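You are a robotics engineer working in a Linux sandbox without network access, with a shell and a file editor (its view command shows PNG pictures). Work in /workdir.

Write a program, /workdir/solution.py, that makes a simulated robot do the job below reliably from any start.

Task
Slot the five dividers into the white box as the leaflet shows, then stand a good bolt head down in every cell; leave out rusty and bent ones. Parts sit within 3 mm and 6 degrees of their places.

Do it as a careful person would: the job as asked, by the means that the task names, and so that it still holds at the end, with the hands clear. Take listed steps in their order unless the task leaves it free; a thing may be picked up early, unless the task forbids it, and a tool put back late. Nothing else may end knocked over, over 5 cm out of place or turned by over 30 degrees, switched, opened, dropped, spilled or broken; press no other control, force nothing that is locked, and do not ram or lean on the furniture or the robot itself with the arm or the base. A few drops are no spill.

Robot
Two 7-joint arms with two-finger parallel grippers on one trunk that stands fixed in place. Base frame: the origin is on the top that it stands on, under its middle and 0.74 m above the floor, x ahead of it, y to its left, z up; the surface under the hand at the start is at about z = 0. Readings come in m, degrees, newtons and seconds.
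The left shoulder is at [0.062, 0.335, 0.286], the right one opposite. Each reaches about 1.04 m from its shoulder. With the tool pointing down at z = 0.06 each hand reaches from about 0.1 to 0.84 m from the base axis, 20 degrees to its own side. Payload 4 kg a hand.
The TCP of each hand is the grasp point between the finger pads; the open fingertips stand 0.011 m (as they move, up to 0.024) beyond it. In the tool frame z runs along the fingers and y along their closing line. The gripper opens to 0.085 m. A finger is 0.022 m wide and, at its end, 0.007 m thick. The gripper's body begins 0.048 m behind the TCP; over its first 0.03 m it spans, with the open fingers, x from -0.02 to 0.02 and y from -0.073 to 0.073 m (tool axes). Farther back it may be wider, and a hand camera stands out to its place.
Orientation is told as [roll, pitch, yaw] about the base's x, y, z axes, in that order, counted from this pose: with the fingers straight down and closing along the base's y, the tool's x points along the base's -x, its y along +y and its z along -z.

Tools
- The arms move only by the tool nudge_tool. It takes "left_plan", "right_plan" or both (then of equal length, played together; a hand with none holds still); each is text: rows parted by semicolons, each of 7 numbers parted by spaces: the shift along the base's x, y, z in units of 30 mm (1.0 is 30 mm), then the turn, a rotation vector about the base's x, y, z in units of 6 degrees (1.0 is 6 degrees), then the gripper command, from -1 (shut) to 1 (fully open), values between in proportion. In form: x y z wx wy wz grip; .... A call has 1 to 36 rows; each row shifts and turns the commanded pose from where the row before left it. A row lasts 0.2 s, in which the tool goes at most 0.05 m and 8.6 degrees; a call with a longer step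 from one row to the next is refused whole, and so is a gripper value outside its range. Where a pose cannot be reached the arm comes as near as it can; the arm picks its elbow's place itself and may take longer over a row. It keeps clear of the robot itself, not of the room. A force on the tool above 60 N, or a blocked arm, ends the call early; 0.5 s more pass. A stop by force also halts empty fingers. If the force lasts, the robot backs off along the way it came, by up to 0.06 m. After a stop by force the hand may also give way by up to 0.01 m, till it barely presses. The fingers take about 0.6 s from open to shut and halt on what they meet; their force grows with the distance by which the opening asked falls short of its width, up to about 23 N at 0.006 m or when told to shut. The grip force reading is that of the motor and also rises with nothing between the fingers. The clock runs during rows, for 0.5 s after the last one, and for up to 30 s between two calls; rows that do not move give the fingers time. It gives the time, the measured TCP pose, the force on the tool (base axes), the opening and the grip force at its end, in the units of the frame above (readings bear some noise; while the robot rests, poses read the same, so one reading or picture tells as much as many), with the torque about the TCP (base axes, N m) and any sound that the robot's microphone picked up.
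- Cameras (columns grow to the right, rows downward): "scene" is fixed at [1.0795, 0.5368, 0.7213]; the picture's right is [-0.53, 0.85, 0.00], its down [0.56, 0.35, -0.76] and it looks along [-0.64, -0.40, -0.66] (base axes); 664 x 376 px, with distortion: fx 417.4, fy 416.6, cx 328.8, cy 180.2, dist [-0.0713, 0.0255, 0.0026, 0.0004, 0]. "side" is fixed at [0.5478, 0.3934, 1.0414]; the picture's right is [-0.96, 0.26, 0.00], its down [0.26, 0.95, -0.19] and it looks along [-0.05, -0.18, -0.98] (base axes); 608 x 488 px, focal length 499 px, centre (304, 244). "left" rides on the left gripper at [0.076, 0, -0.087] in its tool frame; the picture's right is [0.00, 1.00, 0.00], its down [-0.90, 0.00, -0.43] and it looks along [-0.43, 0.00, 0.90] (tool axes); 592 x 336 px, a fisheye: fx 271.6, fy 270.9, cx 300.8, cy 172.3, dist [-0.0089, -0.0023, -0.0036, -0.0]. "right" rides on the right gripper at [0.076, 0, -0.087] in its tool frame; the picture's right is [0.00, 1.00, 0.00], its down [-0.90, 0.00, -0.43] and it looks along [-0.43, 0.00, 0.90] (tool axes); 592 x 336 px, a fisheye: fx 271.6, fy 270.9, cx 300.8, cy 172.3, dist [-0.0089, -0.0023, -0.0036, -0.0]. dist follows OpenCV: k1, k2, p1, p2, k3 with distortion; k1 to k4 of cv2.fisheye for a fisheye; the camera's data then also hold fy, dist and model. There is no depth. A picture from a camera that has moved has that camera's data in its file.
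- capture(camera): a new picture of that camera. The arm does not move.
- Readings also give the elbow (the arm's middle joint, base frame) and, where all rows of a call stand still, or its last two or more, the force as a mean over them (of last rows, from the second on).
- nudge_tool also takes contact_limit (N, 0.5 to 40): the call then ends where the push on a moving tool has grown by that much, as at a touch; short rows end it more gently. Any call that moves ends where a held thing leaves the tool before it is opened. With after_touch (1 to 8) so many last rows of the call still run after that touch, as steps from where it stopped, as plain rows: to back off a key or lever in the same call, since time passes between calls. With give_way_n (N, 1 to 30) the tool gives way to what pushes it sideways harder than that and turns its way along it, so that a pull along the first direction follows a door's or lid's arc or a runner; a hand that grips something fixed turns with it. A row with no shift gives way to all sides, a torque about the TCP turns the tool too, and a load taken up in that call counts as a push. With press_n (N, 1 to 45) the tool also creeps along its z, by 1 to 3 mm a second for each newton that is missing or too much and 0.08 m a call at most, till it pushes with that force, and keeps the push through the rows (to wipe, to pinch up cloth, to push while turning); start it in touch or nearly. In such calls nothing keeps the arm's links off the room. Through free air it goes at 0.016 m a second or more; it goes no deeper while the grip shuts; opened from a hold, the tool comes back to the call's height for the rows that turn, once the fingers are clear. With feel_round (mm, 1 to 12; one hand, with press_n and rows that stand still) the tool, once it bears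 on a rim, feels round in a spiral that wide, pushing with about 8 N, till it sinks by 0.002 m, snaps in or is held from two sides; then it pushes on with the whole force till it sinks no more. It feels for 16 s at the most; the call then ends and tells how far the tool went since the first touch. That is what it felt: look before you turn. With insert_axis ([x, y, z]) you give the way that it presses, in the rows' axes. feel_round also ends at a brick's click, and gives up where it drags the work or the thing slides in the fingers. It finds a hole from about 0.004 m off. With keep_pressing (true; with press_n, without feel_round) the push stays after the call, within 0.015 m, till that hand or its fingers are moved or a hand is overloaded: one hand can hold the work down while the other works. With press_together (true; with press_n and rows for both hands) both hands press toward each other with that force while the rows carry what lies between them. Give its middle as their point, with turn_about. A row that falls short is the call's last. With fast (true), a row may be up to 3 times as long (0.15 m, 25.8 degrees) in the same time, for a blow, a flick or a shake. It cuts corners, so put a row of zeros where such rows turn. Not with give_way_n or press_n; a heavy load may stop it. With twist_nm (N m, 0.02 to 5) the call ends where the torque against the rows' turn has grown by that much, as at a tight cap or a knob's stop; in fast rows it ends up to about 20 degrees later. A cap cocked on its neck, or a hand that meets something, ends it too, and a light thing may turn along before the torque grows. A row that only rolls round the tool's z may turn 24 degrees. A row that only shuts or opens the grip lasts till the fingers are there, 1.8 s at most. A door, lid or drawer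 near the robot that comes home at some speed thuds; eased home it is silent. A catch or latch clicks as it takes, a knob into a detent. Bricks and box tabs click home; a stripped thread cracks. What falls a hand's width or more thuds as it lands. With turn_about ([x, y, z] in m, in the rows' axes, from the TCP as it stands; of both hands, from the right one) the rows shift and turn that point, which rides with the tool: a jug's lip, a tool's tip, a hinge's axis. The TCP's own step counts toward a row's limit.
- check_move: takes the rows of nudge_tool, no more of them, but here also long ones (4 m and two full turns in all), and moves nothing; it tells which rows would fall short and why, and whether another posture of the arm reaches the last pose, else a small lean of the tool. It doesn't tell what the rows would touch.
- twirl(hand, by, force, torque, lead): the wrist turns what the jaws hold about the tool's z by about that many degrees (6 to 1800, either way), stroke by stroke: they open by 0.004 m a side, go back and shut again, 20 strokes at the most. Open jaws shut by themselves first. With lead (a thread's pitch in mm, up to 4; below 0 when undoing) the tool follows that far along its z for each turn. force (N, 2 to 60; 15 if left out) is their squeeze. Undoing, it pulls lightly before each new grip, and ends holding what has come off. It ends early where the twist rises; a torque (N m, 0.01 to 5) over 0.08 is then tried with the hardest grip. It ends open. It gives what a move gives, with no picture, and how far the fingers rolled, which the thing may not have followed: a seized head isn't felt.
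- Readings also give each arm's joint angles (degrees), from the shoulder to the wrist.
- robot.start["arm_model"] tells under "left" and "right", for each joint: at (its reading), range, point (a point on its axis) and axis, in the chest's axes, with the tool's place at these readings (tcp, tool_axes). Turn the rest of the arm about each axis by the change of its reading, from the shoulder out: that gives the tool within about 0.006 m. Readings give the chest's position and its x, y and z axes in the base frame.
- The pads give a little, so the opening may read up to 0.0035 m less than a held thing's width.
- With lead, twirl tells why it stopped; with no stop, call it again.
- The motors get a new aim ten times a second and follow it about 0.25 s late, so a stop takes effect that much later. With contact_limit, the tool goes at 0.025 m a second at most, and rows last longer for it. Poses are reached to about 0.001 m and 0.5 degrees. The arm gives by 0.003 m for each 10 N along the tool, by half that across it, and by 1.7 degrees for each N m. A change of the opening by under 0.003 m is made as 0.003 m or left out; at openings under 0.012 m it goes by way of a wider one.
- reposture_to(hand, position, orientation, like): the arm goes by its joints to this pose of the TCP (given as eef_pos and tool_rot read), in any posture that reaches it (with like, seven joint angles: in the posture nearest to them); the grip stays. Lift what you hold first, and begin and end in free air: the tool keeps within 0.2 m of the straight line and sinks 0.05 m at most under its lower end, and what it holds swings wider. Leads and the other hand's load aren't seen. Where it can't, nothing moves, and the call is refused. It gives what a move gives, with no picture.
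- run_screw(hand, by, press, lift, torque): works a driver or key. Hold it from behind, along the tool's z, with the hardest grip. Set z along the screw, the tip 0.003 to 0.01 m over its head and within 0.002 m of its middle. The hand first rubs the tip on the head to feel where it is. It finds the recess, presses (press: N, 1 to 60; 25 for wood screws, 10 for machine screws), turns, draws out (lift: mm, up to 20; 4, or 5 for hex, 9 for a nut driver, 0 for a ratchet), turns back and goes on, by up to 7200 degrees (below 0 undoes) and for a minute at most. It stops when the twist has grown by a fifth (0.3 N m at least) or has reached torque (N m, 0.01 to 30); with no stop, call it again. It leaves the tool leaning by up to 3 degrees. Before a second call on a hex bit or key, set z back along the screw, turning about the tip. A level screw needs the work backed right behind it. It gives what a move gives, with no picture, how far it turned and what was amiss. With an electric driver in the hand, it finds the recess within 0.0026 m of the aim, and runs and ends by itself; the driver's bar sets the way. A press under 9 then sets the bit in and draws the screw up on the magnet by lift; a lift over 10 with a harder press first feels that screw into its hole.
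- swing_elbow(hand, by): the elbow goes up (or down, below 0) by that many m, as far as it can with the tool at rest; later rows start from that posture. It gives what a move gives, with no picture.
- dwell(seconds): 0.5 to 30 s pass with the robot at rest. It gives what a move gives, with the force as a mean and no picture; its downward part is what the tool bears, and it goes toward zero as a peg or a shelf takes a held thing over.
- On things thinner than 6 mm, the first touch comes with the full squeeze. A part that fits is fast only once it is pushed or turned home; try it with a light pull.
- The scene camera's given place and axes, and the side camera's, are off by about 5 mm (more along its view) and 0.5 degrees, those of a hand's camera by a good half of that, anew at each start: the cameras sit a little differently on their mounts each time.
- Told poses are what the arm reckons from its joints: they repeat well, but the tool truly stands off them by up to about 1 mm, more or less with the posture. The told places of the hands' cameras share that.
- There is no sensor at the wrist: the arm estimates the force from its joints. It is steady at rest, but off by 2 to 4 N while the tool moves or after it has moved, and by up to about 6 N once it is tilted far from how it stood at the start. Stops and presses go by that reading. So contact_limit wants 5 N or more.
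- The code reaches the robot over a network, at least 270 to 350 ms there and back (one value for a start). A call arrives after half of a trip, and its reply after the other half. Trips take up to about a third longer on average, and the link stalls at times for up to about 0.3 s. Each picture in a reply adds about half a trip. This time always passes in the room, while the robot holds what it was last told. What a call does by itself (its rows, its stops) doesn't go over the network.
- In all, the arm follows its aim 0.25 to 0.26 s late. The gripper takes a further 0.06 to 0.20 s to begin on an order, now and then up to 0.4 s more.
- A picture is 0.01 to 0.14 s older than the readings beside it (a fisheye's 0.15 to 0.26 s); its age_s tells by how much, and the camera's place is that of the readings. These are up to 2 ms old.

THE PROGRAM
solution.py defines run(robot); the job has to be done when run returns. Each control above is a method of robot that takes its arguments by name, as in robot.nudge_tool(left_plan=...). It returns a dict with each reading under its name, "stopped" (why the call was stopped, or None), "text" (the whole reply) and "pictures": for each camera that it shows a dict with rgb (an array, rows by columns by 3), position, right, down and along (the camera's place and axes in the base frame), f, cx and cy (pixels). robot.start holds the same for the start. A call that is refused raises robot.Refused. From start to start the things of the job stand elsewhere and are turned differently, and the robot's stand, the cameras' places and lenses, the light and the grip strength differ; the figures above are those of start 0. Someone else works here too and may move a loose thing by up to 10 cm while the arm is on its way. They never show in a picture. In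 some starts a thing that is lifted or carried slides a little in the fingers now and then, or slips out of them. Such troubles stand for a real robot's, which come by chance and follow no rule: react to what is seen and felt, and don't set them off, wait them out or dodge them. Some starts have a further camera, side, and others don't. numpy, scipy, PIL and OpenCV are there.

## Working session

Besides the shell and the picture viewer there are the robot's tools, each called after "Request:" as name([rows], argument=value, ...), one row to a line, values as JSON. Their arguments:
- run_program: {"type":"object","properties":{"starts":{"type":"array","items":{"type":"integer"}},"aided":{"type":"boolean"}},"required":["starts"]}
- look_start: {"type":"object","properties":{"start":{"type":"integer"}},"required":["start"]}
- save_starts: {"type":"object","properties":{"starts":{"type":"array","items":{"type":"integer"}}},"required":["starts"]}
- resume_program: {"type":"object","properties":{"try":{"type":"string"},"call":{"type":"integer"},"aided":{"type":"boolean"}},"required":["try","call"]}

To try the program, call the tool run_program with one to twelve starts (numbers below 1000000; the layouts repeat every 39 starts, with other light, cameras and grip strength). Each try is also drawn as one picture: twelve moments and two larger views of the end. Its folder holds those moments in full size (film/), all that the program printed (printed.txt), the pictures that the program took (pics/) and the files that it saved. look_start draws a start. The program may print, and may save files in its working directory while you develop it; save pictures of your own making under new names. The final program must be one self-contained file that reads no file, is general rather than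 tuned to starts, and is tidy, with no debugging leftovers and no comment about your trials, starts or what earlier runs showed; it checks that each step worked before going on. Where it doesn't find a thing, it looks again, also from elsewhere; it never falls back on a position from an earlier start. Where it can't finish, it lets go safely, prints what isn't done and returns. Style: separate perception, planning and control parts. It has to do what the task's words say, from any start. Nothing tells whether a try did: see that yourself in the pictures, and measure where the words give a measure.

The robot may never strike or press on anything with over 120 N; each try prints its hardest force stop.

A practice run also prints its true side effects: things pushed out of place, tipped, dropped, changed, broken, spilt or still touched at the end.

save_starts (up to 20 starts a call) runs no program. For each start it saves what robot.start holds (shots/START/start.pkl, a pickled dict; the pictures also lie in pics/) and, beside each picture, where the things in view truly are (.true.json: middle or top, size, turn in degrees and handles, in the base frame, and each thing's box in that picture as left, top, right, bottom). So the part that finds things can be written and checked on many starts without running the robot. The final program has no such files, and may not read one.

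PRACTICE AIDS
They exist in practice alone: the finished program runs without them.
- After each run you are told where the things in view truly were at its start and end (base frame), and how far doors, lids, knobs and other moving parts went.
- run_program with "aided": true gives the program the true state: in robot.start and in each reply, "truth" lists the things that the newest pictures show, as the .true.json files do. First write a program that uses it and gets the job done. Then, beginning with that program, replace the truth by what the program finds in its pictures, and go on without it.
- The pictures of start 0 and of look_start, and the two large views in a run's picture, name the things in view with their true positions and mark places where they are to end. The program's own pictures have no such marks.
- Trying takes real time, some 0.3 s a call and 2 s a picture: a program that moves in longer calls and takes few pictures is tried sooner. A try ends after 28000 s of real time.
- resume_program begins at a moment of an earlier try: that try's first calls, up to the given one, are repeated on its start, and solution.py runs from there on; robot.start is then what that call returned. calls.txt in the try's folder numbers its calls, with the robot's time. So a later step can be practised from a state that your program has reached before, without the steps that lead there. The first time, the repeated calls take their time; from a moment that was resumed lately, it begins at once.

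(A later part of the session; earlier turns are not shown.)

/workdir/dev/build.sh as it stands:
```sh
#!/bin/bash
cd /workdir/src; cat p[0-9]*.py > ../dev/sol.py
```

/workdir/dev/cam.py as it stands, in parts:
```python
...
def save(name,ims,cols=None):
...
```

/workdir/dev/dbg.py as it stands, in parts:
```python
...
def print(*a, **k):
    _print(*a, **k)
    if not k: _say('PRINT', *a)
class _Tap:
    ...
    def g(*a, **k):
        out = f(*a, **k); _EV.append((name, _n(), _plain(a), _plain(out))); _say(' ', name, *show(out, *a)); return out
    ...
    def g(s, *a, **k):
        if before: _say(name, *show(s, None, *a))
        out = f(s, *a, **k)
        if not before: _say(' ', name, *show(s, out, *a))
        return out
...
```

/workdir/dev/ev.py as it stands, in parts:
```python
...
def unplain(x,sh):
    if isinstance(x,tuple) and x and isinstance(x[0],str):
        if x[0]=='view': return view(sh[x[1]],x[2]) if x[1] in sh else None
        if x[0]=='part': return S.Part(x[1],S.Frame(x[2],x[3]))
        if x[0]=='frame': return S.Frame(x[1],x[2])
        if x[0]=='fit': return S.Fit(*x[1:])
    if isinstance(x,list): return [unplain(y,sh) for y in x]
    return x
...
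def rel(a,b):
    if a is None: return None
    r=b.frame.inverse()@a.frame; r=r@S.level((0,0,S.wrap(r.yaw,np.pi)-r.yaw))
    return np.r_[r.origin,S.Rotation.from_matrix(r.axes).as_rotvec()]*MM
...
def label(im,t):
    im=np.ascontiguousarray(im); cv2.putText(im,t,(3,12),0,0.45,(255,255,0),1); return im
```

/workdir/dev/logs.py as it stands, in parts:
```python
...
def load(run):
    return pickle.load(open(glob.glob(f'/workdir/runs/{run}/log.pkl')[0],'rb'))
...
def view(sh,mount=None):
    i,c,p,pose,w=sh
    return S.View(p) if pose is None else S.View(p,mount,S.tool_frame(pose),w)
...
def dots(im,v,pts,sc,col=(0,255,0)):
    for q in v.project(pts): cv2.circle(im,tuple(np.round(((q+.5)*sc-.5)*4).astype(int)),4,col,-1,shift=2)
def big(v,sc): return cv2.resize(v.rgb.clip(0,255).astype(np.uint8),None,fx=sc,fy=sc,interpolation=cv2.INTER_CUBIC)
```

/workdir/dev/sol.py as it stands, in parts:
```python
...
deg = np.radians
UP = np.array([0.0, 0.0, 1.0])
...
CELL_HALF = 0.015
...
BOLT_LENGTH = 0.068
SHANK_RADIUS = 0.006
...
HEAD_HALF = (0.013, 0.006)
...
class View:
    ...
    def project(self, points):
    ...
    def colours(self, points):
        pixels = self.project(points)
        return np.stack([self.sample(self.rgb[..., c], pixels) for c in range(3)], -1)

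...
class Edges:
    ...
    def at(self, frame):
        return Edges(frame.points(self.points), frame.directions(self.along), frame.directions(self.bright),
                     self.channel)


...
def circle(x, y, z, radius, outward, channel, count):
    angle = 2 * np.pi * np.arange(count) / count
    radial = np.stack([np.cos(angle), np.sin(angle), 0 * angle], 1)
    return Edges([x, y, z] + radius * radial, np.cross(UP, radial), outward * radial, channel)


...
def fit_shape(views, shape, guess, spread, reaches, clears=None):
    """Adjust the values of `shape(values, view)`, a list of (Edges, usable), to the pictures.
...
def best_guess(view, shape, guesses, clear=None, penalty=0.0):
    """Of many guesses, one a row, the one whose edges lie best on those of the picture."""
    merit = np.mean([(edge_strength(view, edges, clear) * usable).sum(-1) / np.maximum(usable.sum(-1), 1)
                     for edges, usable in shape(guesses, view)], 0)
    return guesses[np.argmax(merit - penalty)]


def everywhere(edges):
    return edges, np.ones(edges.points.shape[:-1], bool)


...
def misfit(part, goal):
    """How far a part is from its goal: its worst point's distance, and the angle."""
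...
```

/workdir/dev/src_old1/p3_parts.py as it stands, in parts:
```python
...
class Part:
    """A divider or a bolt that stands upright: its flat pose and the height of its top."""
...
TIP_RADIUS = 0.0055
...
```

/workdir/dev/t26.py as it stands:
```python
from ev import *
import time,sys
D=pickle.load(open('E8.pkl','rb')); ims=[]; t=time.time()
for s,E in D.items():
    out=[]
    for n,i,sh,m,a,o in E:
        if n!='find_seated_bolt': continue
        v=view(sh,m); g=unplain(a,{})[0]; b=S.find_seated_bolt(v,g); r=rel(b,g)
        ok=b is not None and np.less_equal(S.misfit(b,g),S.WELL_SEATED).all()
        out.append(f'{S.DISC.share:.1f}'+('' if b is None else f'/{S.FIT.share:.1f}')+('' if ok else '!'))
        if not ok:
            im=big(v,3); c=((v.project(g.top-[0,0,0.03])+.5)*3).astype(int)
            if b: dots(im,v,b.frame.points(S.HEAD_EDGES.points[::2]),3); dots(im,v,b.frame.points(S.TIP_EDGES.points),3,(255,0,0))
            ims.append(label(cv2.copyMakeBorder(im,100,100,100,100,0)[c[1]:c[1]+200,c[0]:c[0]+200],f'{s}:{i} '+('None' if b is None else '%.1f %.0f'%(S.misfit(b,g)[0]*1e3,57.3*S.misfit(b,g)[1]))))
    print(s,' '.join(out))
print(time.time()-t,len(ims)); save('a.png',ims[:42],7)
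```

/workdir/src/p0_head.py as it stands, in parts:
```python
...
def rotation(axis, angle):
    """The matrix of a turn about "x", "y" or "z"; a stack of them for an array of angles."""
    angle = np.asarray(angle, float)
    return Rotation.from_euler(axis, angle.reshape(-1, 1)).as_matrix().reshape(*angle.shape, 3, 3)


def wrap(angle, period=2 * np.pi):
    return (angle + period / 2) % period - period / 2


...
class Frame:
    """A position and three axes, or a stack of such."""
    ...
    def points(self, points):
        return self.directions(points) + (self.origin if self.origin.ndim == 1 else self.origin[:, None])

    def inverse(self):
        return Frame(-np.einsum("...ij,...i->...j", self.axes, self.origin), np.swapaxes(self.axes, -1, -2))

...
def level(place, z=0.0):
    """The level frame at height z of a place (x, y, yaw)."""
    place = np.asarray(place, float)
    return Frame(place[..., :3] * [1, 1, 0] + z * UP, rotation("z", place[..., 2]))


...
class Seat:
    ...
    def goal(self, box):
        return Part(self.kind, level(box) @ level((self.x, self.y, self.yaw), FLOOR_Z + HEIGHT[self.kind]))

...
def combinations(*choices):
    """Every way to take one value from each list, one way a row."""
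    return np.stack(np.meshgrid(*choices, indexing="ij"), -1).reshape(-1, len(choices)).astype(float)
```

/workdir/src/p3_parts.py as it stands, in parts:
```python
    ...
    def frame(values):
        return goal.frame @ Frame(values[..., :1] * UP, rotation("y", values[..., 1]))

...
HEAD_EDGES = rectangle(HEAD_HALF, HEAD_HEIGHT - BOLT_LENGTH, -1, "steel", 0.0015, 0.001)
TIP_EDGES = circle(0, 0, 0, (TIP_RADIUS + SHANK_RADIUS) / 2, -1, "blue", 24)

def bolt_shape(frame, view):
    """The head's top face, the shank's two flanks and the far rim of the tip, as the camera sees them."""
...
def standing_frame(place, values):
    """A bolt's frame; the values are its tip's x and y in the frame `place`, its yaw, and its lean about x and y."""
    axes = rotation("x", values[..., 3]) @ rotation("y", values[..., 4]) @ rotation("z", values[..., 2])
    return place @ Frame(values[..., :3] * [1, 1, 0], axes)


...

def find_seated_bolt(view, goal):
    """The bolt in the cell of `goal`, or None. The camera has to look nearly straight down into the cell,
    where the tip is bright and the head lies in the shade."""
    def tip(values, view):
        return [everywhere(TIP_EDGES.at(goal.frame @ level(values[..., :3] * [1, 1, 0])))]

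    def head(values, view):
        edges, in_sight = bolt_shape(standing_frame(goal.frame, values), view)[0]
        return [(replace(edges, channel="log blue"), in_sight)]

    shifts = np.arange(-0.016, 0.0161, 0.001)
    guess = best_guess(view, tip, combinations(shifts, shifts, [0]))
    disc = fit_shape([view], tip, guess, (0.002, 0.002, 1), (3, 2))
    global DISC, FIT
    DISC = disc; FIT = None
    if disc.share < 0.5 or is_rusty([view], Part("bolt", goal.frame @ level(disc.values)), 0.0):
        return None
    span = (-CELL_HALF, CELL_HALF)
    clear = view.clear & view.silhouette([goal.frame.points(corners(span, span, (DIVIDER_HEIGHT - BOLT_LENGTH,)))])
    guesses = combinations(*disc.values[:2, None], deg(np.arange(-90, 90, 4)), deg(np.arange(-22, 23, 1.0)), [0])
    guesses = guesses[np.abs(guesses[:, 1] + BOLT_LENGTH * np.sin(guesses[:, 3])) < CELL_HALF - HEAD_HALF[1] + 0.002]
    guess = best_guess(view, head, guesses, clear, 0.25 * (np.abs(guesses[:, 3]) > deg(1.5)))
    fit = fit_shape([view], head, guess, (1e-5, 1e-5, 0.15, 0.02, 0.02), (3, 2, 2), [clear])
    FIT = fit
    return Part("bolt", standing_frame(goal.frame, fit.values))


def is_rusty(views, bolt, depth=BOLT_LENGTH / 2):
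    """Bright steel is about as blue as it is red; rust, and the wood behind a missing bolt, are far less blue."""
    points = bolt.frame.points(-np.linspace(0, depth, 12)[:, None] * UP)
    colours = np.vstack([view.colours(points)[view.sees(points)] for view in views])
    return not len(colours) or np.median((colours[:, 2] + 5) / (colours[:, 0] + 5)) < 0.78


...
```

View /workdir/view/a.png

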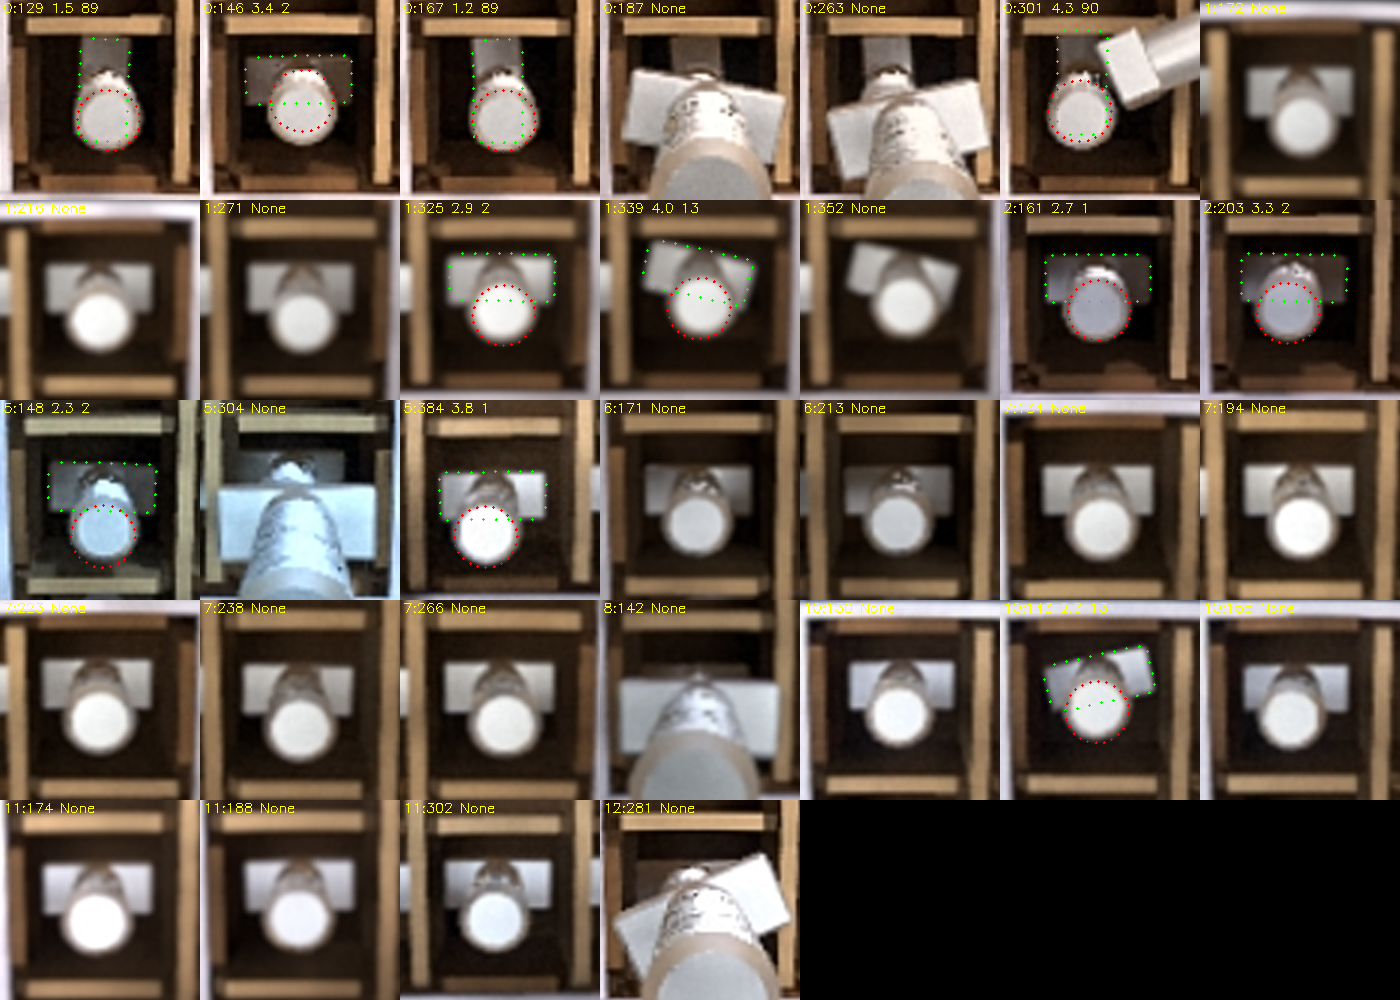

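```bash
cd /workdir/src; python - <<'E'
s=open('p3_parts.py').read()
s=s.replace('circle(0, 0, 0, (TIP_RADIUS + SHANK_RADIUS) / 2, -1, "blue", 24)','circle(0, 0, 0, TIP_RADIUS, -1, "blue", 24)')
a=s.index('def find_seated_bolt'); b=s.index('def is_rusty')
s=s[:a]+'''def find_seated_bolt(view, goal):
    """The bolt in the cell of `goal`, upright or leaning on a wall, or None. The camera has to look
    nearly straight down into the cell, where the tip is bright and the head lies in the shade."""
    def tip(values, view):
        return [everywhere(TIP_EDGES.at(standing_frame(goal.frame, values * [1, 1, 0, 0, 0])))]

    def head(values, view):
        edges, in_sight = bolt_shape(standing_frame(goal.frame, values), view)[0]
        return [(replace(edges, channel="log blue"), in_sight)]

    shifts = np.arange(-0.016, 0.0161, 0.0007)
    guess = best_guess(view, tip, combinations(shifts, shifts, [0], [0], [0]))
    guesses = combinations(*guess[:2, None], deg(np.arange(-90, 90, 4)), deg([0, *range(-22, -11), *range(12, 23)]), [0])
    fits_cell = np.abs(guesses[:, 1] + BOLT_LENGTH * np.sin(guesses[:, 3])) < CELL_HALF - HEAD_HALF[1] + 0.002
    guess = best_guess(view, head, guesses, penalty=0.25 * (guesses[:, 3] != 0) + ~fits_cell)
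    fit = fit_shape([view], lambda values, view: tip(values, view) + head(values, view), guess,
                    (0.002, 0.002, 0.15, 0.002, 0.002), (3, 2, 2))
    bolt = Part("bolt", standing_frame(goal.frame, fit.values))
    global FIT
    FIT = fit
    return bolt if fit.shares[0] > 0.4 and not is_rusty([view], bolt, 0.0) else None


'''+s[b:]
open('p3_parts.py','w').write(s)
E
cd ../dev; ./build.sh; sed -i "s|out.append(f'{S.DISC.share:.1f}'+('' if b is None else f'/{S.FIT.share:.1f}')|out.append(f'{S.FIT.shares[0]:.1f}/{S.FIT.shares[1]:.1f}'|" t26.py; python t26.py
cat > t27.py <<'E'
from ev import *
D=pickle.load(open('E8.pkl','rb'))
# empty cells: use the neighbours of the first bolt
for s,E in D.items():
    e=[x for x in E if x[0]=='find_seated_bolt'][:1]
    for n,i,sh,m,a,o in e:
        v=view(sh,m); g=unplain(a,{})[0]; out=[]
        for d in ((0.033,0),(-0.033,0),(0,0.033),(0,-0.033)):
            b=S.find_seated_bolt(v,S.Part('bolt',g.frame@S.level((*d,0)))); out.append((round(S.FIT.shares[0],1).item(),b is not None))
        print(s,out)
E
python t27.py
```

```text
0 0.8/0.8! 0.8/1.0! 0.8/0.7 0.8/0.9! 0.5/0.3! 0.4/0.2! 0.8/0.2!
1 1.0/0.6 1.0/0.6 1.0/0.4 1.0/0.6 1.0/0.6 0.9/0.5! 1.0/0.6 1.0/0.5 0.9/0.6 0.9/0.3 1.0/0.3 1.0/0.5 1.0/0.5 1.0/0.3 1.0/0.4! 1.0/0.4!
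2 0.8/0.6 0.8/0.7!
5 0.5/1.0 0.8/1.0 0.4/1.0 0.8/0.9 0.8/1.0 0.5/1.0 0.8/1.0 0.4/0.3! 0.8/1.0 0.9/1.0! 0.8/1.0 0.9/1.0 0.9/0.7
6 0.9/0.8 0.9/0.8 0.7/1.0 1.0/0.8 0.6/1.0 0.6/0.9 0.8/1.0 0.6/1.0 0.9/1.0 1.0/1.0 0.9/1.0 1.0/1.0
7 0.8/1.0 0.9/1.0 0.8/1.0 0.8/1.0 0.8/0.9 0.8/1.0 0.9/1.0 0.9/0.9 0.9/0.9 0.9/0.9 0.9/1.0 0.9/0.8
8 0.8/0.6 0.5/0.4!
9 
10 1.0/1.0 0.7/1.0 0.9/1.0! 1.0/1.0
11 1.0/0.7 1.0/0.8 1.0/0.8 1.0/1.0 1.0/1.0 0.8/1.0 0.7/1.0 0.9/0.8 0.9/0.8 0.9/1.0 0.9/0.8 0.8/1.0 0.9/1.0 0.9/1.0
12 0.7/1.0 0.4/0.3!
13 0.9/0.8!
4.437652826309204 16
0 [(0.3, False), (0.3, False), (0.2, False), (0.2, False)]
1 [(0.3, False), (0.2, False), (0.2, False), (0.1, False)]
2 [(0.3, False), (0.3, False), (0.2, False), (0.2, False)]
5 [(0.2, False), (0.2, False), (0.2, False), (0.3, False)]
6 [(0.2, False), (0.3, False), (0.2, False), (0.1, False)]
7 [(0.2, False), (0.2, False), (0.0, False), (0.3, False)]
8 [(0.2, False), (0.2, False), (0.2, False), (0.2, False)]
10 [(0.2, False), (0.2, False), (0.3, False), (0.4, False)]
11 [(0.2, False), (0.3, False), (0.3, False), (0.2, False)]
12 [(0.3, False), (0.2, False), (0.2, False), (0.3, False)]
13 [(0.2, False), (0.2, False), (0.2, False), (0.2, False)]
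```

View /workdir/view/a.png

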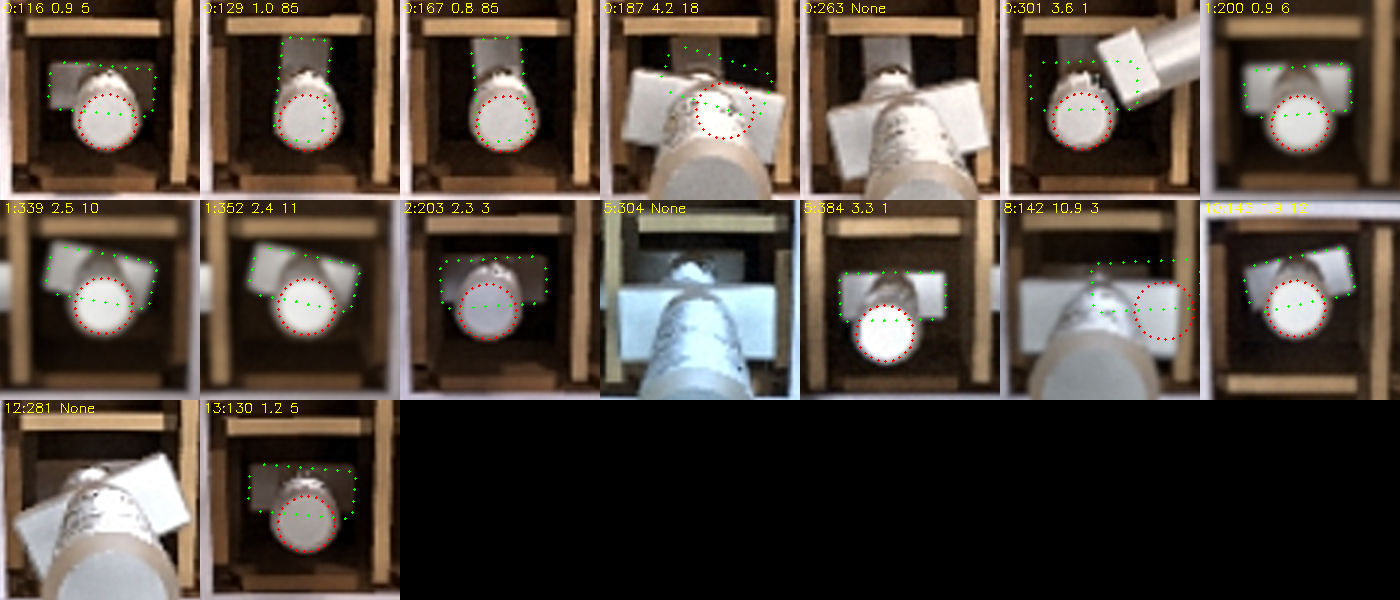

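```bash
cd /workdir/src; python - <<'E'
s=open('p3_parts.py').read()
a=s.index('def find_seated_bolt'); b=s.index('def is_rusty')
s=s[:a]+'''def find_seated_bolt(view, goal):
    """The bolt in the cell of `goal`, upright or leaning on a wall, or None. The camera has to look
    nearly straight down into the cell, where the tip is bright and the head lies in the shade."""
    def tip_shape(values, view):
        return [everywhere(TIP_EDGES.at(goal.frame @ level(values)))]

    def head_shape(values, view):
        edges, in_sight = bolt_shape(standing_frame(goal.frame, values), view)[0]
        return [(replace(edges, channel="log blue"), in_sight)]

    shifts = np.arange(-0.016, 0.0161, 0.0007)
    guess = best_guess(view, tip_shape, combinations(shifts, shifts, [0]))
    x, y, _ = fit_shape([view], tip_shape, guess, (0.002, 0.002, 1e-6), (3, 2)).values
    red, _, blue = view.colours(goal.frame.points(0.6 * TIP_EDGES.points + [x, y, 0])).T
    global DBG
    DBG = [x, y, np.percentile(blue,20), np.percentile(blue/red,20)]
    if np.mean((blue > 60) & (blue > 0.75 * red)) < 0.8:
        return None
    leans = deg([0, *range(-22, -11), *range(12, 23)])
    leans = leans[(np.abs(y + BOLT_LENGTH * np.sin(leans)) < CELL_HALF - HEAD_HALF[1] + 0.002) | (leans == 0)]
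    guesses = combinations([x], [y], deg(np.arange(-90, 90, 4)), leans, [0]) 
    guesses = (guesses[:, None] + combinations([0], [0], [0], deg([-1, 0, 1]), deg([-1, 0, 1]))).reshape(-1, 5)
    guess = best_guess(view, head_shape, guesses, penalty=0.25 * (np.abs(guesses[:, 3]) > deg(6)))
    fit = fit_shape([view], head_shape, guess, (1e-6, 1e-6, 0.15, 0.03, 0.03), (3, 2, 2))
    frame = standing_frame(goal.frame, fit.values)
    DBG += [fit.share, *(goal.frame.inverse() @ frame).points(-0.06 * UP)[:2], fit.values[2]]
    if abs(fit.values[3]) < deg(6):
        frame = Frame(frame.points(-BOLT_LENGTH / 2 * UP) + BOLT_LENGTH / 2 * UP, rotation("z", frame.yaw))
    return Part("bolt", frame)


'''+s[b:]
open('p3_parts.py','w').write(s)
E
cd ../dev; ./build.sh; cat > t26.py <<'E'
from ev import *
import time,sys
D=pickle.load(open('E8.pkl','rb')); ims=[]; t=time.time()
for s,E in D.items():
    out=[]; R=[]
    for n,i,sh,m,a,o in E:
        if n!='find_seated_bolt': continue
        v=view(sh,m); g=unplain(a,{})[0]; b=S.find_seated_bolt(v,g); r=rel(b,g)
        ok=b is not None and np.less_equal(S.misfit(b,g),S.WELL_SEATED).all()
        sg=np.sign(g.frame.inverse().points(v.position)[1]); d=S.DBG
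        if ok: R.append([d[0]*1e3*sg,d[1]*1e3*sg,d[5]*1e3*sg,d[6]*1e3*sg,57.3*S.wrap(d[7],np.pi),d[2],10*d[3],10*d[4]])
        if not ok:
            im=big(v,3); c=((v.project(g.top-[0,0,0.03])+.5)*3).astype(int)
            if b: dots(im,v,b.frame.points(S.HEAD_EDGES.points[::2]),3); dots(im,v,b.frame.points(S.TIP_EDGES.points),3,(255,0,0))
            ims.append(label(cv2.copyMakeBorder(im,100,100,100,100,0)[c[1]:c[1]+200,c[0]:c[0]+200],f'{s}:{i} '+('None' if b is None else '%.1f %.0f'%(S.misfit(b,g)[0]*1e3,57.3*S.misfit(b,g)[1]))))
    if R: R=np.array(R); print(s,len(R),R[:,:5].mean(0),R[:,:5].std(0),R[:,5:].min(0))
print(time.time()-t,len(ims)); save('a.png',ims[:42],7)
E
python t26.py; sed -i 's|out.append((round(S.FIT.shares\[0\],1).item(),b is not None))|out.append((round(S.DBG[2]),round(S.DBG[3],1).item(),b is not None))|' t27.py; python t27.py
```

```text
0 2 [ 0.2 -0.   0.4  1.2  1.2] [0.5 0.5 0.4 0.6 0.3] [204.5   9.5   9.7]
1 14 [ 0.1 -0.6  0.3  0.7 -0.4] [0.3 0.6 0.2 0.8 0.4] [209.    9.8   6.3]
2 1 [-0.3  1.2 -0.6  2.5  0.5] [0. 0. 0. 0. 0.] [176.5  10.7   9.3]
5 11 [ 0.1 -0.2 -0.2  0.4  0.1] [0.5 0.7 0.4 0.7 0.9] [211.1  10.2   9.3]
6 12 [-0.2 -0.8 -0.3 -0.1  0.3] [0.6 0.4 0.6 0.4 0.8] [201.2  10.2   9.3]
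7 12 [ 0.  -0.8  0.1 -0.4 -0.7] [0.5 0.4 0.4 0.4 0.7] [205.3   9.9   9. ]
8 1 [-0.2 -1.2 -0.2  0.2 -1. ] [0. 0. 0. 0. 0.] [171.6  10.4   9.7]
10 3 [-0.5 -0.  -0.2  0.4  0.2] [0.9 0.4 0.8 0.5 0.5] [235.1  10.1   9.7]
11 14 [-0.3 -0.4 -0.3  0.3 -0.3] [0.5 0.5 0.5 0.5 0.5] [241.6  10.    6.3]
12 1 [-0.4 -0.6 -0.2  0.2 -0.7] [0. 0. 0. 0. 0.] [226.7  10.4  10. ]
13 1 [ 0.4 -1.1  0.7 -0.1 -0.5] [0. 0. 0. 0. 0.] [149.9   9.2  10. ]
3.368452787399292 13
0 [(50, 0.6, False), (48, 0.4, False), (58, 0.6, False), (31, 0.4, False)]
1 [(85, 0.7, False), (33, 0.5, False), (21, 0.4, False), (103, 1.0, True)]
2 [(39, 0.5, False), (36, 0.7, False), (27, 0.5, False), (49, 0.7, False)]
5 [(54, 1.0, False), (67, 0.7, False), (63, 0.8, True), (0, nan, False)]
6 [(48, 0.7, False), (36, 0.5, False), (54, 0.6, False), (26, 0.5, False)]
7 [(76, 0.7, False), (27, 0.5, False), (21, 0.4, False), (95, 1.0, True)]
8 [(33, 0.5, False), (46, 0.7, False), (22, 0.5, False), (46, 0.7, False)]
10 [(107, 0.8, False), (34, 0.6, False), (13, 0.5, False), (107, 0.9, True)]
11 [(143, 1.1, True), (39, 0.5, False), (21, 0.4, False), (134, 1.0, True)]
12 [(51, 0.7, False), (50, 0.5, False), (56, 0.6, False), (3, 0.2, False)]
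13 [(34, 0.6, False), (33, 0.4, False), (44, 0.6, False), (16, 0.4, False)]/workdir/dev/sol.py:690: RuntimeWarning: invalid value encountered in divide
  DBG = [x, y, np.percentile(blue,20), np.percentile(blue/red,20)]
```

View /workdir/view/a.png

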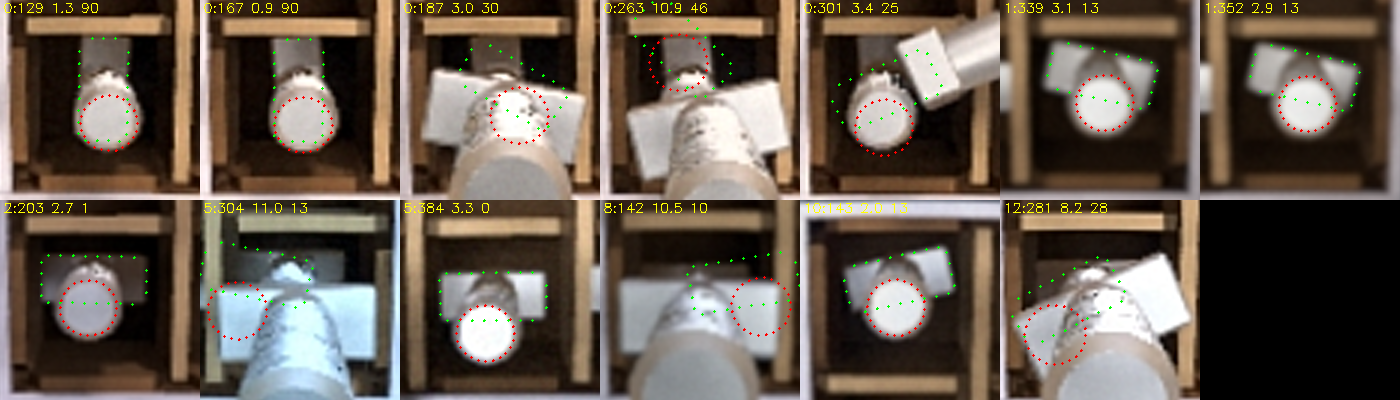

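```bash
cd /workdir/runs; sed -n '/^\[146\]   plan/,/^\[162\]/p' 008_start2/log.txt | cut -c1-150; echo; grep -n "" 008_start1/log.txt | sed -n '/plan.*(-50, +33)/,/Trouble/p' | grep -v -e "accept box" -e fit_standing | cut -d: -f2- | cut -c1-150 | head -40; for s in 0 1 2 5 6 7 8 9 10 11 12 13; do echo -n "$s: "; grep find_slide 008_start$s/log.txt | head -5 | sed 's/.*find_slide//' | tr -s ' ' | tr '\n' ' '; echo; done; grep -h "left the tool" 008*/log.txt | grep STOP | cut -c1-170
```

```text
[146]   plan ====== left bolt at (-50, -33) mm from the box's middle pitch 0 [0.28, 0.219, 0.08]
[148]   fit_standing_bolt [0.97 0.96 1.  ] [31 28  9]
[148]   find_pocketed_bolt [  0.29  -0.12  -0.     0.03  -0.05 -17.97]
[151]   feel [-0.24 -0.79 -0.   -0.15 -0.24  0.04] [-0.9, -0.2, 2.1] 0.0299
[155]   accept box True [0.5263, 0.169, 3.1493] [0.93 0.93] [112 116]
[155]   find_slide [-3.36  0.07  5.   -0.    0.11]
[157]   feel [-0.36 -0.32 -0.2   0.    0.1  -0.27] [-1.1, -0.3, 0.4] 0.0115
[161]   accept box True [0.526, 0.1694, 3.1528] [1. 1.] [70 72]
[161]   fit_standing_bolt [0.32 0.64 1.  ] [25 28  9]
[161]   find_seated_bolt None
[161] PRINT Trouble: the bolt at (-50, -33) mm from the box's middle is not in its seat
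[165]   accept tray True [0.2811, 0.1691, 0.0026] [0.64 0.79 0.8 ] [152 100 360]
[165]   survey tray left 10
[165]   plan ====== left bolt at (-50, -33) mm from the box's middle pitch 0 [0.373, 0.169, 0.08]
[167]   fit_standing_bolt [1.   0.96 1.  ] [32 28  9]
[167]   find_pocketed_bolt [ -0.31  -0.39  -0.    -0.05  -0.11 -12.59]
[172]   feel [-0.08  0.31 -0.2   0.08 -0.26  0.15] [-0.8, 0.0, 1.5] 0.0304
[176]   accept box True [0.5264, 0.1689, 3.1488] [0.94 0.93] [112 116]
[176]   find_slide [-1.06  0.07 -0.    0.   -0.77]
[178] STOP stopped in row 7 (left hand): the force on the tool changed by as much [0.5767, 0.2001, 0.1144] [-1.7, 0.8, 3.6] 0.0115 t 346.2
[178]   feel [ -0.97   1.06 -24.4    0.2    0.1    0.09] [-1.7, 0.8, 3.6] 0.0115
[178] PRINT The bolt at (-50, -33) mm from the box's middle caught on its way in; trying again.
[181]   accept box True [0.526, 0.1693, 3.1459] [1. 1.] [112 116]
[181]   find_slide [ -3.66   0.03   0.     0.   -11.99]
[184] STOP stopped in row 5 (left hand): the force on the tool changed by as much [0.5759, 0.1988, 0.1148] [0.0, 0.0, 0.9] 0.0115 t 355.4
[184]   feel [  0.24   0.16 -24.8    0.1   -0.    -0.16] [0.0, 0.0, 0.9] 0.0115
[184] PRINT The bolt at (-50, -33) mm from the box's middle caught on its way in; trying again.
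[187]   accept box True [0.526, 0.1691, 3.145] [1. 1.] [112 116]
[187]   find_slide [-2.23  0.01 -0.   -0.    0.36]
[192] STOP stopped in row 6 (left hand): the force on the tool changed by as much [0.5763, 0.2, 0.1147] [-1.2, 0.4, 2.6] 0.0115 t 367.8
[192]   feel [ -0.93   0.04 -24.7   -0.1   -0.2   -0.16] [-1.2, 0.4, 2.6] 0.0115
[192] PRINT The bolt at (-50, -33) mm from the box's middle caught on its way in; trying again.
[195]   accept box True [0.5265, 0.1693, 3.1457] [1. 1.] [112 116]
[195]   find_slide [-0.1   0.06  9.   -9.   -4.72]
[199] STOP stopped in row 6 (left hand): the force on the tool changed by as much [0.5766, 0.2059, 0.1149] [-0.9, 0.0, 1.3] 0.0115 t 378.6
[199]   feel [ -1.01   0.43 -16.2    0.2   -0.     0.15] [-0.9, 0.0, 1.3] 0.0115
[203]   accept box True [0.5265, 0.1696, 3.1438] [1. 1.] [69 71]
[203]   fit_standing_bolt [0.06 0.54 0.44] [18 28  9]
[203]   find_seated_bolt None
[203] PRINT Trouble: the bolt at (-50, -33) mm from the box's middle is not in its seat
[207]   accept tray True [0.2809, 0.1689, 0.0035] [0.56 0.86 0.81] [152 100 360]
[207]   survey tray left 9
[207]   plan ====== left bolt at (-50, -33) mm from the box's middle pitch 0 [0.327, 0.169, 0.08]
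[209]   fit_standing_bolt [1.   0.93 1.  ] [32 28  9]
[209]   find_pocketed_bolt [-0.33 -0.21 -0.   -0.05 -0.05 10.06]
[213]   feel [-0.08 -0.54  0.5   0.06 -0.05 -0.34] [-0.4, 0.4, 1.7] 0.0297
[217]   accept box True [0.5264, 0.1693, 3.1442] [0.94 0.93] [112 116]
[217]   find_slide [-1.49 -0.14  0.    0.    8.54]
[219] STOP stopped in row 7 (left hand): the force on the tool changed by as much [0.5758, 0.2006, 0.1145] [-0.2, -0.7, 4.3] 0.0115 t 414.2
[219]   feel [ -0.35   0.36 -24.5    0.1   -0.    -0.19] [-0.2, -0.7, 4.3] 0.0115
[219] PRINT The bolt at (-50, -33) mm from the box's middle caught on its way in; trying again.
[222]   accept box True [0.5265, 0.1693, 3.1449] [1. 1.] [112 116]
[222]   find_slide [-2.99 -0.01 -0.    0.    2.11]
[225] STOP stopped in row 5 (left hand): the force on the tool changed by as much [0.5759, 0.1991, 0.1145] [-0.2, 0.1, 1.1] 0.0115 t 423.5
[225]   feel [ -0.12   0.37 -24.5    0.     0.1   -0.12] [-0.2, 0.1, 1.1] 0.0115
[225] PRINT The bolt at (-50, -33) mm from the box's middle caught on its way in; trying again.
[228]   accept box True [0.5263, 0.169, 3.145] [1. 1.] [112 116]
[228]   find_slide [-1.56 -0.03  0.    0.    0.56]
[230] STOP stopped in row 6 (left hand): the force on the tool changed by as much [0.5757, 0.2005, 0.1144] [-0.8, 0.2, 2.3] 0.0115 t 431.4
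[230]   feel [ -0.08   0.1  -24.4    0.     0.1    0.14] [-0.8, 0.2, 2.3] 0.0115
[230] PRINT The bolt at (-50, -33) mm from the box's middle caught on its way in; trying again.
[233]   accept box True [0.5266, 0.169, 3.145] [1. 1.] [112 116]
[233]   find_slide [-1.96  0.06  0.   -0.    2.01]
[236] STOP stopped in row 6 (left hand): the force on the tool changed by as much [0.5765, 0.2003, 0.1147] [-0.4, -0.6, 2.6] 0.0115 t 440.7
[236]   feel [ -0.54  -0.12 -24.7   -0.1   -0.4    0.18] [-0.4, -0.6, 2.6] 0.0115
[236] PRINT The bolt at (-50, -33) mm from the box's middle caught on its way in; trying again.
[237] PRINT Trouble: the bolt at (-50, -33) mm from the box's middle does not go in
[241]   accept tray True [0.281, 0.169, 0.003] [0.61 0.84 0.82] [152  79 343]
[249]   survey tray left 8
[249]   plan ====== left bolt at (-50, -33) mm from the box's middle pitch 0 [0.373, 0.119, 0.08]
[251]   fit_standing_bolt [1.   0.93 1.  ] [31 28  9]
[251]   find_pocketed_bolt [-0.43 -0.56 -0.   -0.   -0.   18.61]
[255]   feel [ 0.4  -0.16  0.3   0.1  -0.2  -0.42] [-1.1, 0.3, 1.2] 0.0299
[259]   accept box True [0.5263, 0.1691, 3.1436] [0.94 0.93] [112 116]
[259]   find_slide [-2.75 -0.17  5.    0.   -1.04]
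[261] STOP stopped in row 3 (left hand): the force on the tool changed by as much [0.5763, 0.1995, 0.1497] [-0.2, 0.7, -1.4] 0.0115 t 488.4
[261]   feel [ -0.68  -0.04 -54.7    0.3   -0.    -0.14] [-0.2, 0.7, -1.4] 0.0115
[261] PRINT The bolt at (-50, -33) mm from the box's middle caught on its way in; trying again.
[264]   accept box True [0.5264, 0.169, 3.1442] [1.   0.97] [112 116]
[264]   find_slide [-1.15 -0.04 -0.   -5.   -1.24]
[267] STOP stopped in row 2 (left hand): the force on the tool changed by as much [0.5765, 0.202, 0.1472] [-1.1, 0.4, 0.8] 0.0115 t 496.2
[267]   feel [ -0.69   0.41 -57.16  -0.3    0.1   -0.21] [-1.1, 0.4, 0.8] 0.0115
[267] PRINT The bolt at (-50, -33) mm from the box's middle caught on its way in; trying again.
[270]   accept box True [0.5262, 0.169, 3.1447] [1.   0.93] [112 116]
[270]   find_slide [-1.5  -0.01 -0.   -5.   -0.74]
[275] STOP stopped in row 2 (left hand): the force on the tool changed by as much [0.5763, 0.2024, 0.1471] [-1.6, 0.6, 0.7] 0.0115 t 506.3
[275]   feel [ -0.66  -0.31 -57.04   0.3    0.    -0.18] [-1.6, 0.6, 0.7] 0.0115
[275] PRINT The bolt at (-50, -33) mm from the box's middle caught on its way in; trying again.
[278]   accept box True [0.5261, 0.169, 3.1448] [1.   0.92] [112 116]
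[278]   find_slide [-1.76 -0.02 -0.   -5.   -0.45]
[282] STOP stopped in row 2 (left hand): the force on the tool changed by as much [0.5757, 0.2018, 0.1471] [-0.4, 0.5, 1.2] 0.0115 t 515.0
[282]   feel [ -0.19   0.09 -57.01  -0.2   -0.1    0.03] [-0.4, 0.5, 1.2] 0.0115
[282] PRINT The bolt at (-50, -33) mm from the box's middle caught on its way in; trying again.
[283] PRINT Trouble: the bolt at (-50, -33) mm from the box's middle does not go in
[287]   accept tray True [0.2809, 0.169, 0.0033] [0.56 0.85 0.82] [152  80 342]
[295]   survey tray left 7
[295]   plan ====== left bolt at (-50, -33) mm from the box's middle pitch 0 [0.281, 0.169, 0.08]
[297]   fit_standing_bolt [1. 1. 1.] [32 28  9]
[297]   find_pocketed_bolt [ -0.09  -0.15  -0.    -0.1   -0.13 -10.88]
[300]   feel [-0.07 -0.05 -0.3   0.16 -0.02  0.11] [-0.7, -0.6, 1.5] 0.0299
[304]   accept box True [0.5264, 0.169, 3.1431] [0.94 0.93] [112 116]
[304]   find_slide [-0.93 -0.06  0.   -0.    8.99]
[306] STOP stopped in row 7 (left hand): the force on the tool changed by as much [0.5755, 0.2013, 0.1147] [-0.9, 0.5, 2.9] 0.0115 t 562.6
[306]   feel [  0.12  -0.15 -24.7    0.4    0.     0.2 ] [-0.9, 0.5, 2.9] 0.0115
[306] PRINT The bolt at (-50, -33) mm from the box's middle caught on its way in; trying again.
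[309]   accept box True [0.5264, 0.1687, 3.1443] [1. 1.] [112 116]
[309]   find_slide [-3.09 -0.02  0.    0.    0.77]
[313] STOP stopped in row 6 (left hand): the force on the tool changed by as much [0.5766, 0.1988, 0.1147] [-0.4, -0.2, 1.8] 0.0115 t 573.2
[313]   feel [ -0.8   -0.06 -24.7    0.1   -0.     0.18] [-0.4, -0.2, 1.8] 0.0115
[313] PRINT The bolt at (-50, -33) mm from the box's middle caught on its way in; trying again.
[316]   accept box True [0.5264, 0.1688, 3.145] [1. 1.] [112 116]
[316]   find_slide [-2.94 -0.01 -0.    0.    2.13]
[319] STOP stopped in row 6 (left hand): the force on the tool changed by as much [0.5761, 0.1987, 0.1148] [-0.9, 0.1, 2.0] 0.0115 t 582.4
[319]   feel [ -0.46   0.34 -24.8    0.     0.1    0.17] [-0.9, 0.1, 2.0] 0.0115
[319] PRINT The bolt at (-50, -33) mm from the box's middle caught on its way in; trying again.
[322]   accept box True [0.5262, 0.1689, 3.145] [1. 1.] [112 116]
[322]   find_slide [-2.26 -0.02 -0.   -0.   -0.21]
[325] STOP stopped in row 6 (left hand): the force on the tool changed by as much [0.5757, 0.1998, 0.1148] [-1.1, -0.3, -0.3] 0.0115 t 591.8
[325]   feel [ -0.11   0.05 -24.8    0.2    0.    -0.3 ] [-1.1, -0.3, -0.3] 0.0115
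[325] PRINT The bolt at (-50, -33) mm from the box's middle caught on its way in; trying again.
[326] PRINT Trouble: the bolt at (-50, -33) mm from the box's middle does not go in
[326] PRINT Giving up: the bolt at (-50, -33) mm from the box's middle does not go in
[327] PRINT Not done: bolt at (-50, -33) mm from the box's middle
[327] PRINT Not done: bolt at (-50, +0) mm from the box's middle
[327] PRINT Not done: bolt at (-50, +33) mm from the box's middle
[327] PRINT Not done: bolt at (-16, -33) mm from the box's middle
[327] PRINT Not done: bolt at (-16, +0) mm from the box's middle
[327] PRINT Not done: bolt at (-16, +33) mm from the box's middle
[327] PRINT Not done: bolt at (+16, -33) mm from the box's middle
[327] PRINT Not done: bolt at (+16, +0) mm from the box's middle
[327] PRINT Not done: bolt at (+16, +33) mm from the box's middle
[327] PRINT Not done: bolt at (+50, -33) mm from the box's middle
[327] PRINT Not done: bolt at (+50, +0) mm from the box's middle
[327] PRINT Not done: bolt at (+50, +33) mm from the box's middle

[289]   plan ====== left bolt at (-50, +33) mm from the box's middle pitch 0 [0.471, 0.177, 0.08]
[291]   find_pocketed_bolt [ 0.76  0.15 -0.    0.04 -0.12 18.49]
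[294]   feel [ 0.38 -0.43  0.6  -0.03  0.18  0.41] [0.4, -0.7, 2.0] 0.0303
[298]   find_slide [-0.09 -0.04 -0.    0.    0.33]
[301]   feel [-0.15 -0.35 -0.6   0.1   0.1   0.22] [0.3, -0.4, 2.5] 0.0116
[305]   find_seated_bolt [-3.29 -4.19 -0.2   2.96 -3.32  7.49]
[305] PRINT The bolt at (-50, +33) mm from the box's middle sits badly; setting it again.
[308]   feel [ 0.6  -0.11 -0.13  0.09 -0.04 -0.15] [1.2, -0.1, 2.4] 0.0224
[312]   find_slide [-3.38 -0.04 -0.01  0.   10.09]
[315] STOP stopped in row 4 (left hand): the force on the tool changed by as much [0.4902, -0.0257, 0.1365] [0.8, -0.5, 0.8] 0.0116 t 587.3
[315]   feel [  0.26   0.43 -46.51  -0.1   -0.    -0.1 ] [0.8, -0.5, 0.8] 0.0116
[315] PRINT The bolt at (-50, +33) mm from the box's middle caught on its way in; trying again.
[318]   find_slide [-2.73  0.11  0.    0.   -8.76]
[321]   feel [-0.51  0.07 -0.3  -0.1  -0.3   0.16] [-0.2, -0.4, 1.5] 0.0116
[325]   find_seated_bolt [-3.22 -5.75 -0.2   3.01 -3.14  3.51]
[325] PRINT The bolt at (-50, +33) mm from the box's middle sits badly; setting it again.
[329]   feel [-0.01 -0.54  0.08  0.07 -0.11 -0.04] [-1.3, 0.7, 1.3] 0.0224
[333]   find_slide [-3.34  0.09 -0.    0.    9.67]
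[335]   feel [-0.16 -0.07 -1.1   0.   -0.1  -0.05] [0.1, -0.3, 3.7] 0.0116
[339]   find_seated_bolt [ -3.2   -5.76  -0.18   3.2   -2.73 -13.55]
[339] PRINT The bolt at (-50, +33) mm from the box's middle sits badly; setting it again.
[342]   feel [-0.4  -0.41  0.29 -0.23  0.1  -0.06] [0.1, -1.4, 2.4] 0.0224
[346]   find_slide [-1.76  0.13  0.    0.   13.64]
[348]   feel [ 0.05  0.37 -1.1   0.   -0.2   0.04] [1.0, 0.2, 4.0] 0.0116
[352]   find_seated_bolt [ -3.96  -5.36  -0.18   3.17  -2.71 -14.76]
[352] PRINT The bolt at (-50, +33) mm from the box's middle sits badly; setting it again.
[353] PRINT Trouble: the bolt at (-50, +33) mm from the box's middle does not stay in its place
0:  [0.5 0. 0. 0. 0. ]  [-0.5 0. 0. 0. 0. ]  [-0.5 0. 0. 0. 0. ]  [0. 0. 0. 0. 0.]  [0. 0. 0. 0. 0.] 
1:  [0. 0. 1. 0. 0.]  [-0.5 0. 1. 0. 0. ]  [-2. 0. -1. 0. 0.]  [-1. 0. 0. 0. 0.]  [-0.5 0. 0. 0. 0. ] 
2:  [-1. 0. 2. 0. 0.]  [-0.5 0. 1. 0. 0. ]  [0. 0. 0. 0. 0.]  [0. 0. 0. 0. 0.]  [-0.5 0. 0. 0. 0. ] 
5:  [1. 0. 0. 0. 0.]  [0. 0. 1. 0. 0.]  [0.5 0. 0. 0. 0. ]  [0.5 0. 0. 0. 0. ]  [0. 0. 1. 0. 0.] 
6:  [-1.5 0. 0. 0. 0. ]  [-1. 0. 0. 0. 0.]  [-0.5 0. 0. 0. 0. ]  [0. 0. 0. 0. 0.]  [0. 0. 0. 0. 0.] 
7:  [0.5 0. 0. 0. 0. ]  [0.5 0. 0. 0. 0. ]  [0. 0. 0. 0. 0.]  [-0.5 0. 0. 0. 0. ]  [-0.5 0. 0. 0. 0. ] 
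8:  [2.5 0. 0. 0. 0. ]  [2. 0. 0. 0. 0.]  [0. 0. 1. 0. 0.]  [0. 0. 0. 0. 0.]  [0. 0. 0. 0. 0.] 
9:  [4. 0. 0. 0. 0.]  [2.5 0. 5. 0. 0. ] 
10:  [0.5 0. 1. 0. 0. ]  [0.5 0. 1. 0. 0. ]  [0. 0. 0. 0. 0.]  [-1. 0. -1. 0. 0.]  [-0.5 0. 0. 0. 0. ] 
11:  [-1. 0. 0. 0. 0.]  [0. 0. 1. 0. 0.]  [0.5 0. 0. 0. 0. ]  [0. 0. 0. 0. 0.]  [0.5 0. 0. 0. 0. ] 
12:  [-1. 0. 0. 0. 0.]  [ 1.5 0. -1. 0. 0. ]  [-0.5 0. 0. 0. 0. ]  [-1. 0. 0. 0. 0.]  [-0.5 0. 0. 0. 0. ] 
13:  [0.5 0. 1. 0. 0. ]  [0. 0. 1. 0. 0.]  [1. 0. 0. 0. 0.]  [-1. 0. 0. 0. 0.]  [0. 0. 0. 0. 0.] 
[56] STOP stopped in row 5 (left hand): the held thing left the tool; the comman [0.7251, 0.2215, 0.1339] [-0.6, -1.3, -0.9] 0.0 t 125.9
[38] STOP stopped in row 5 (left hand): the held thing left the tool; the comman [0.7414, 0.0933, 0.1426] [-0.6, -0.5, -1.7] 0.0 t 90.3
[96] STOP stopped in row 4 (left hand): the held thing left the tool; the comman [0.7407, 0.1658, 0.1237] [-1.1, -0.8, -1.5] 0.0 t 195.0
[134] STOP stopped in row 6 (left hand): the held thing left the tool; the comman [0.3729, 0.2185, 0.1777] [-0.6, 0.2, -0.3] 0.0 t 264.0
[169] STOP stopped in row 4 (left hand): the held thing left the tool; the comman [0.2791, 0.1686, 0.1399] [-0.5, 0.1, -1.8] 0.0 t 328.7
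[336] STOP stopped in row 10 (left hand): the held thing left the tool; the comma [0.2833, 0.1682, 0.2283] [-2.9, -0.8, -0.1] 0.0 t 615.6
```

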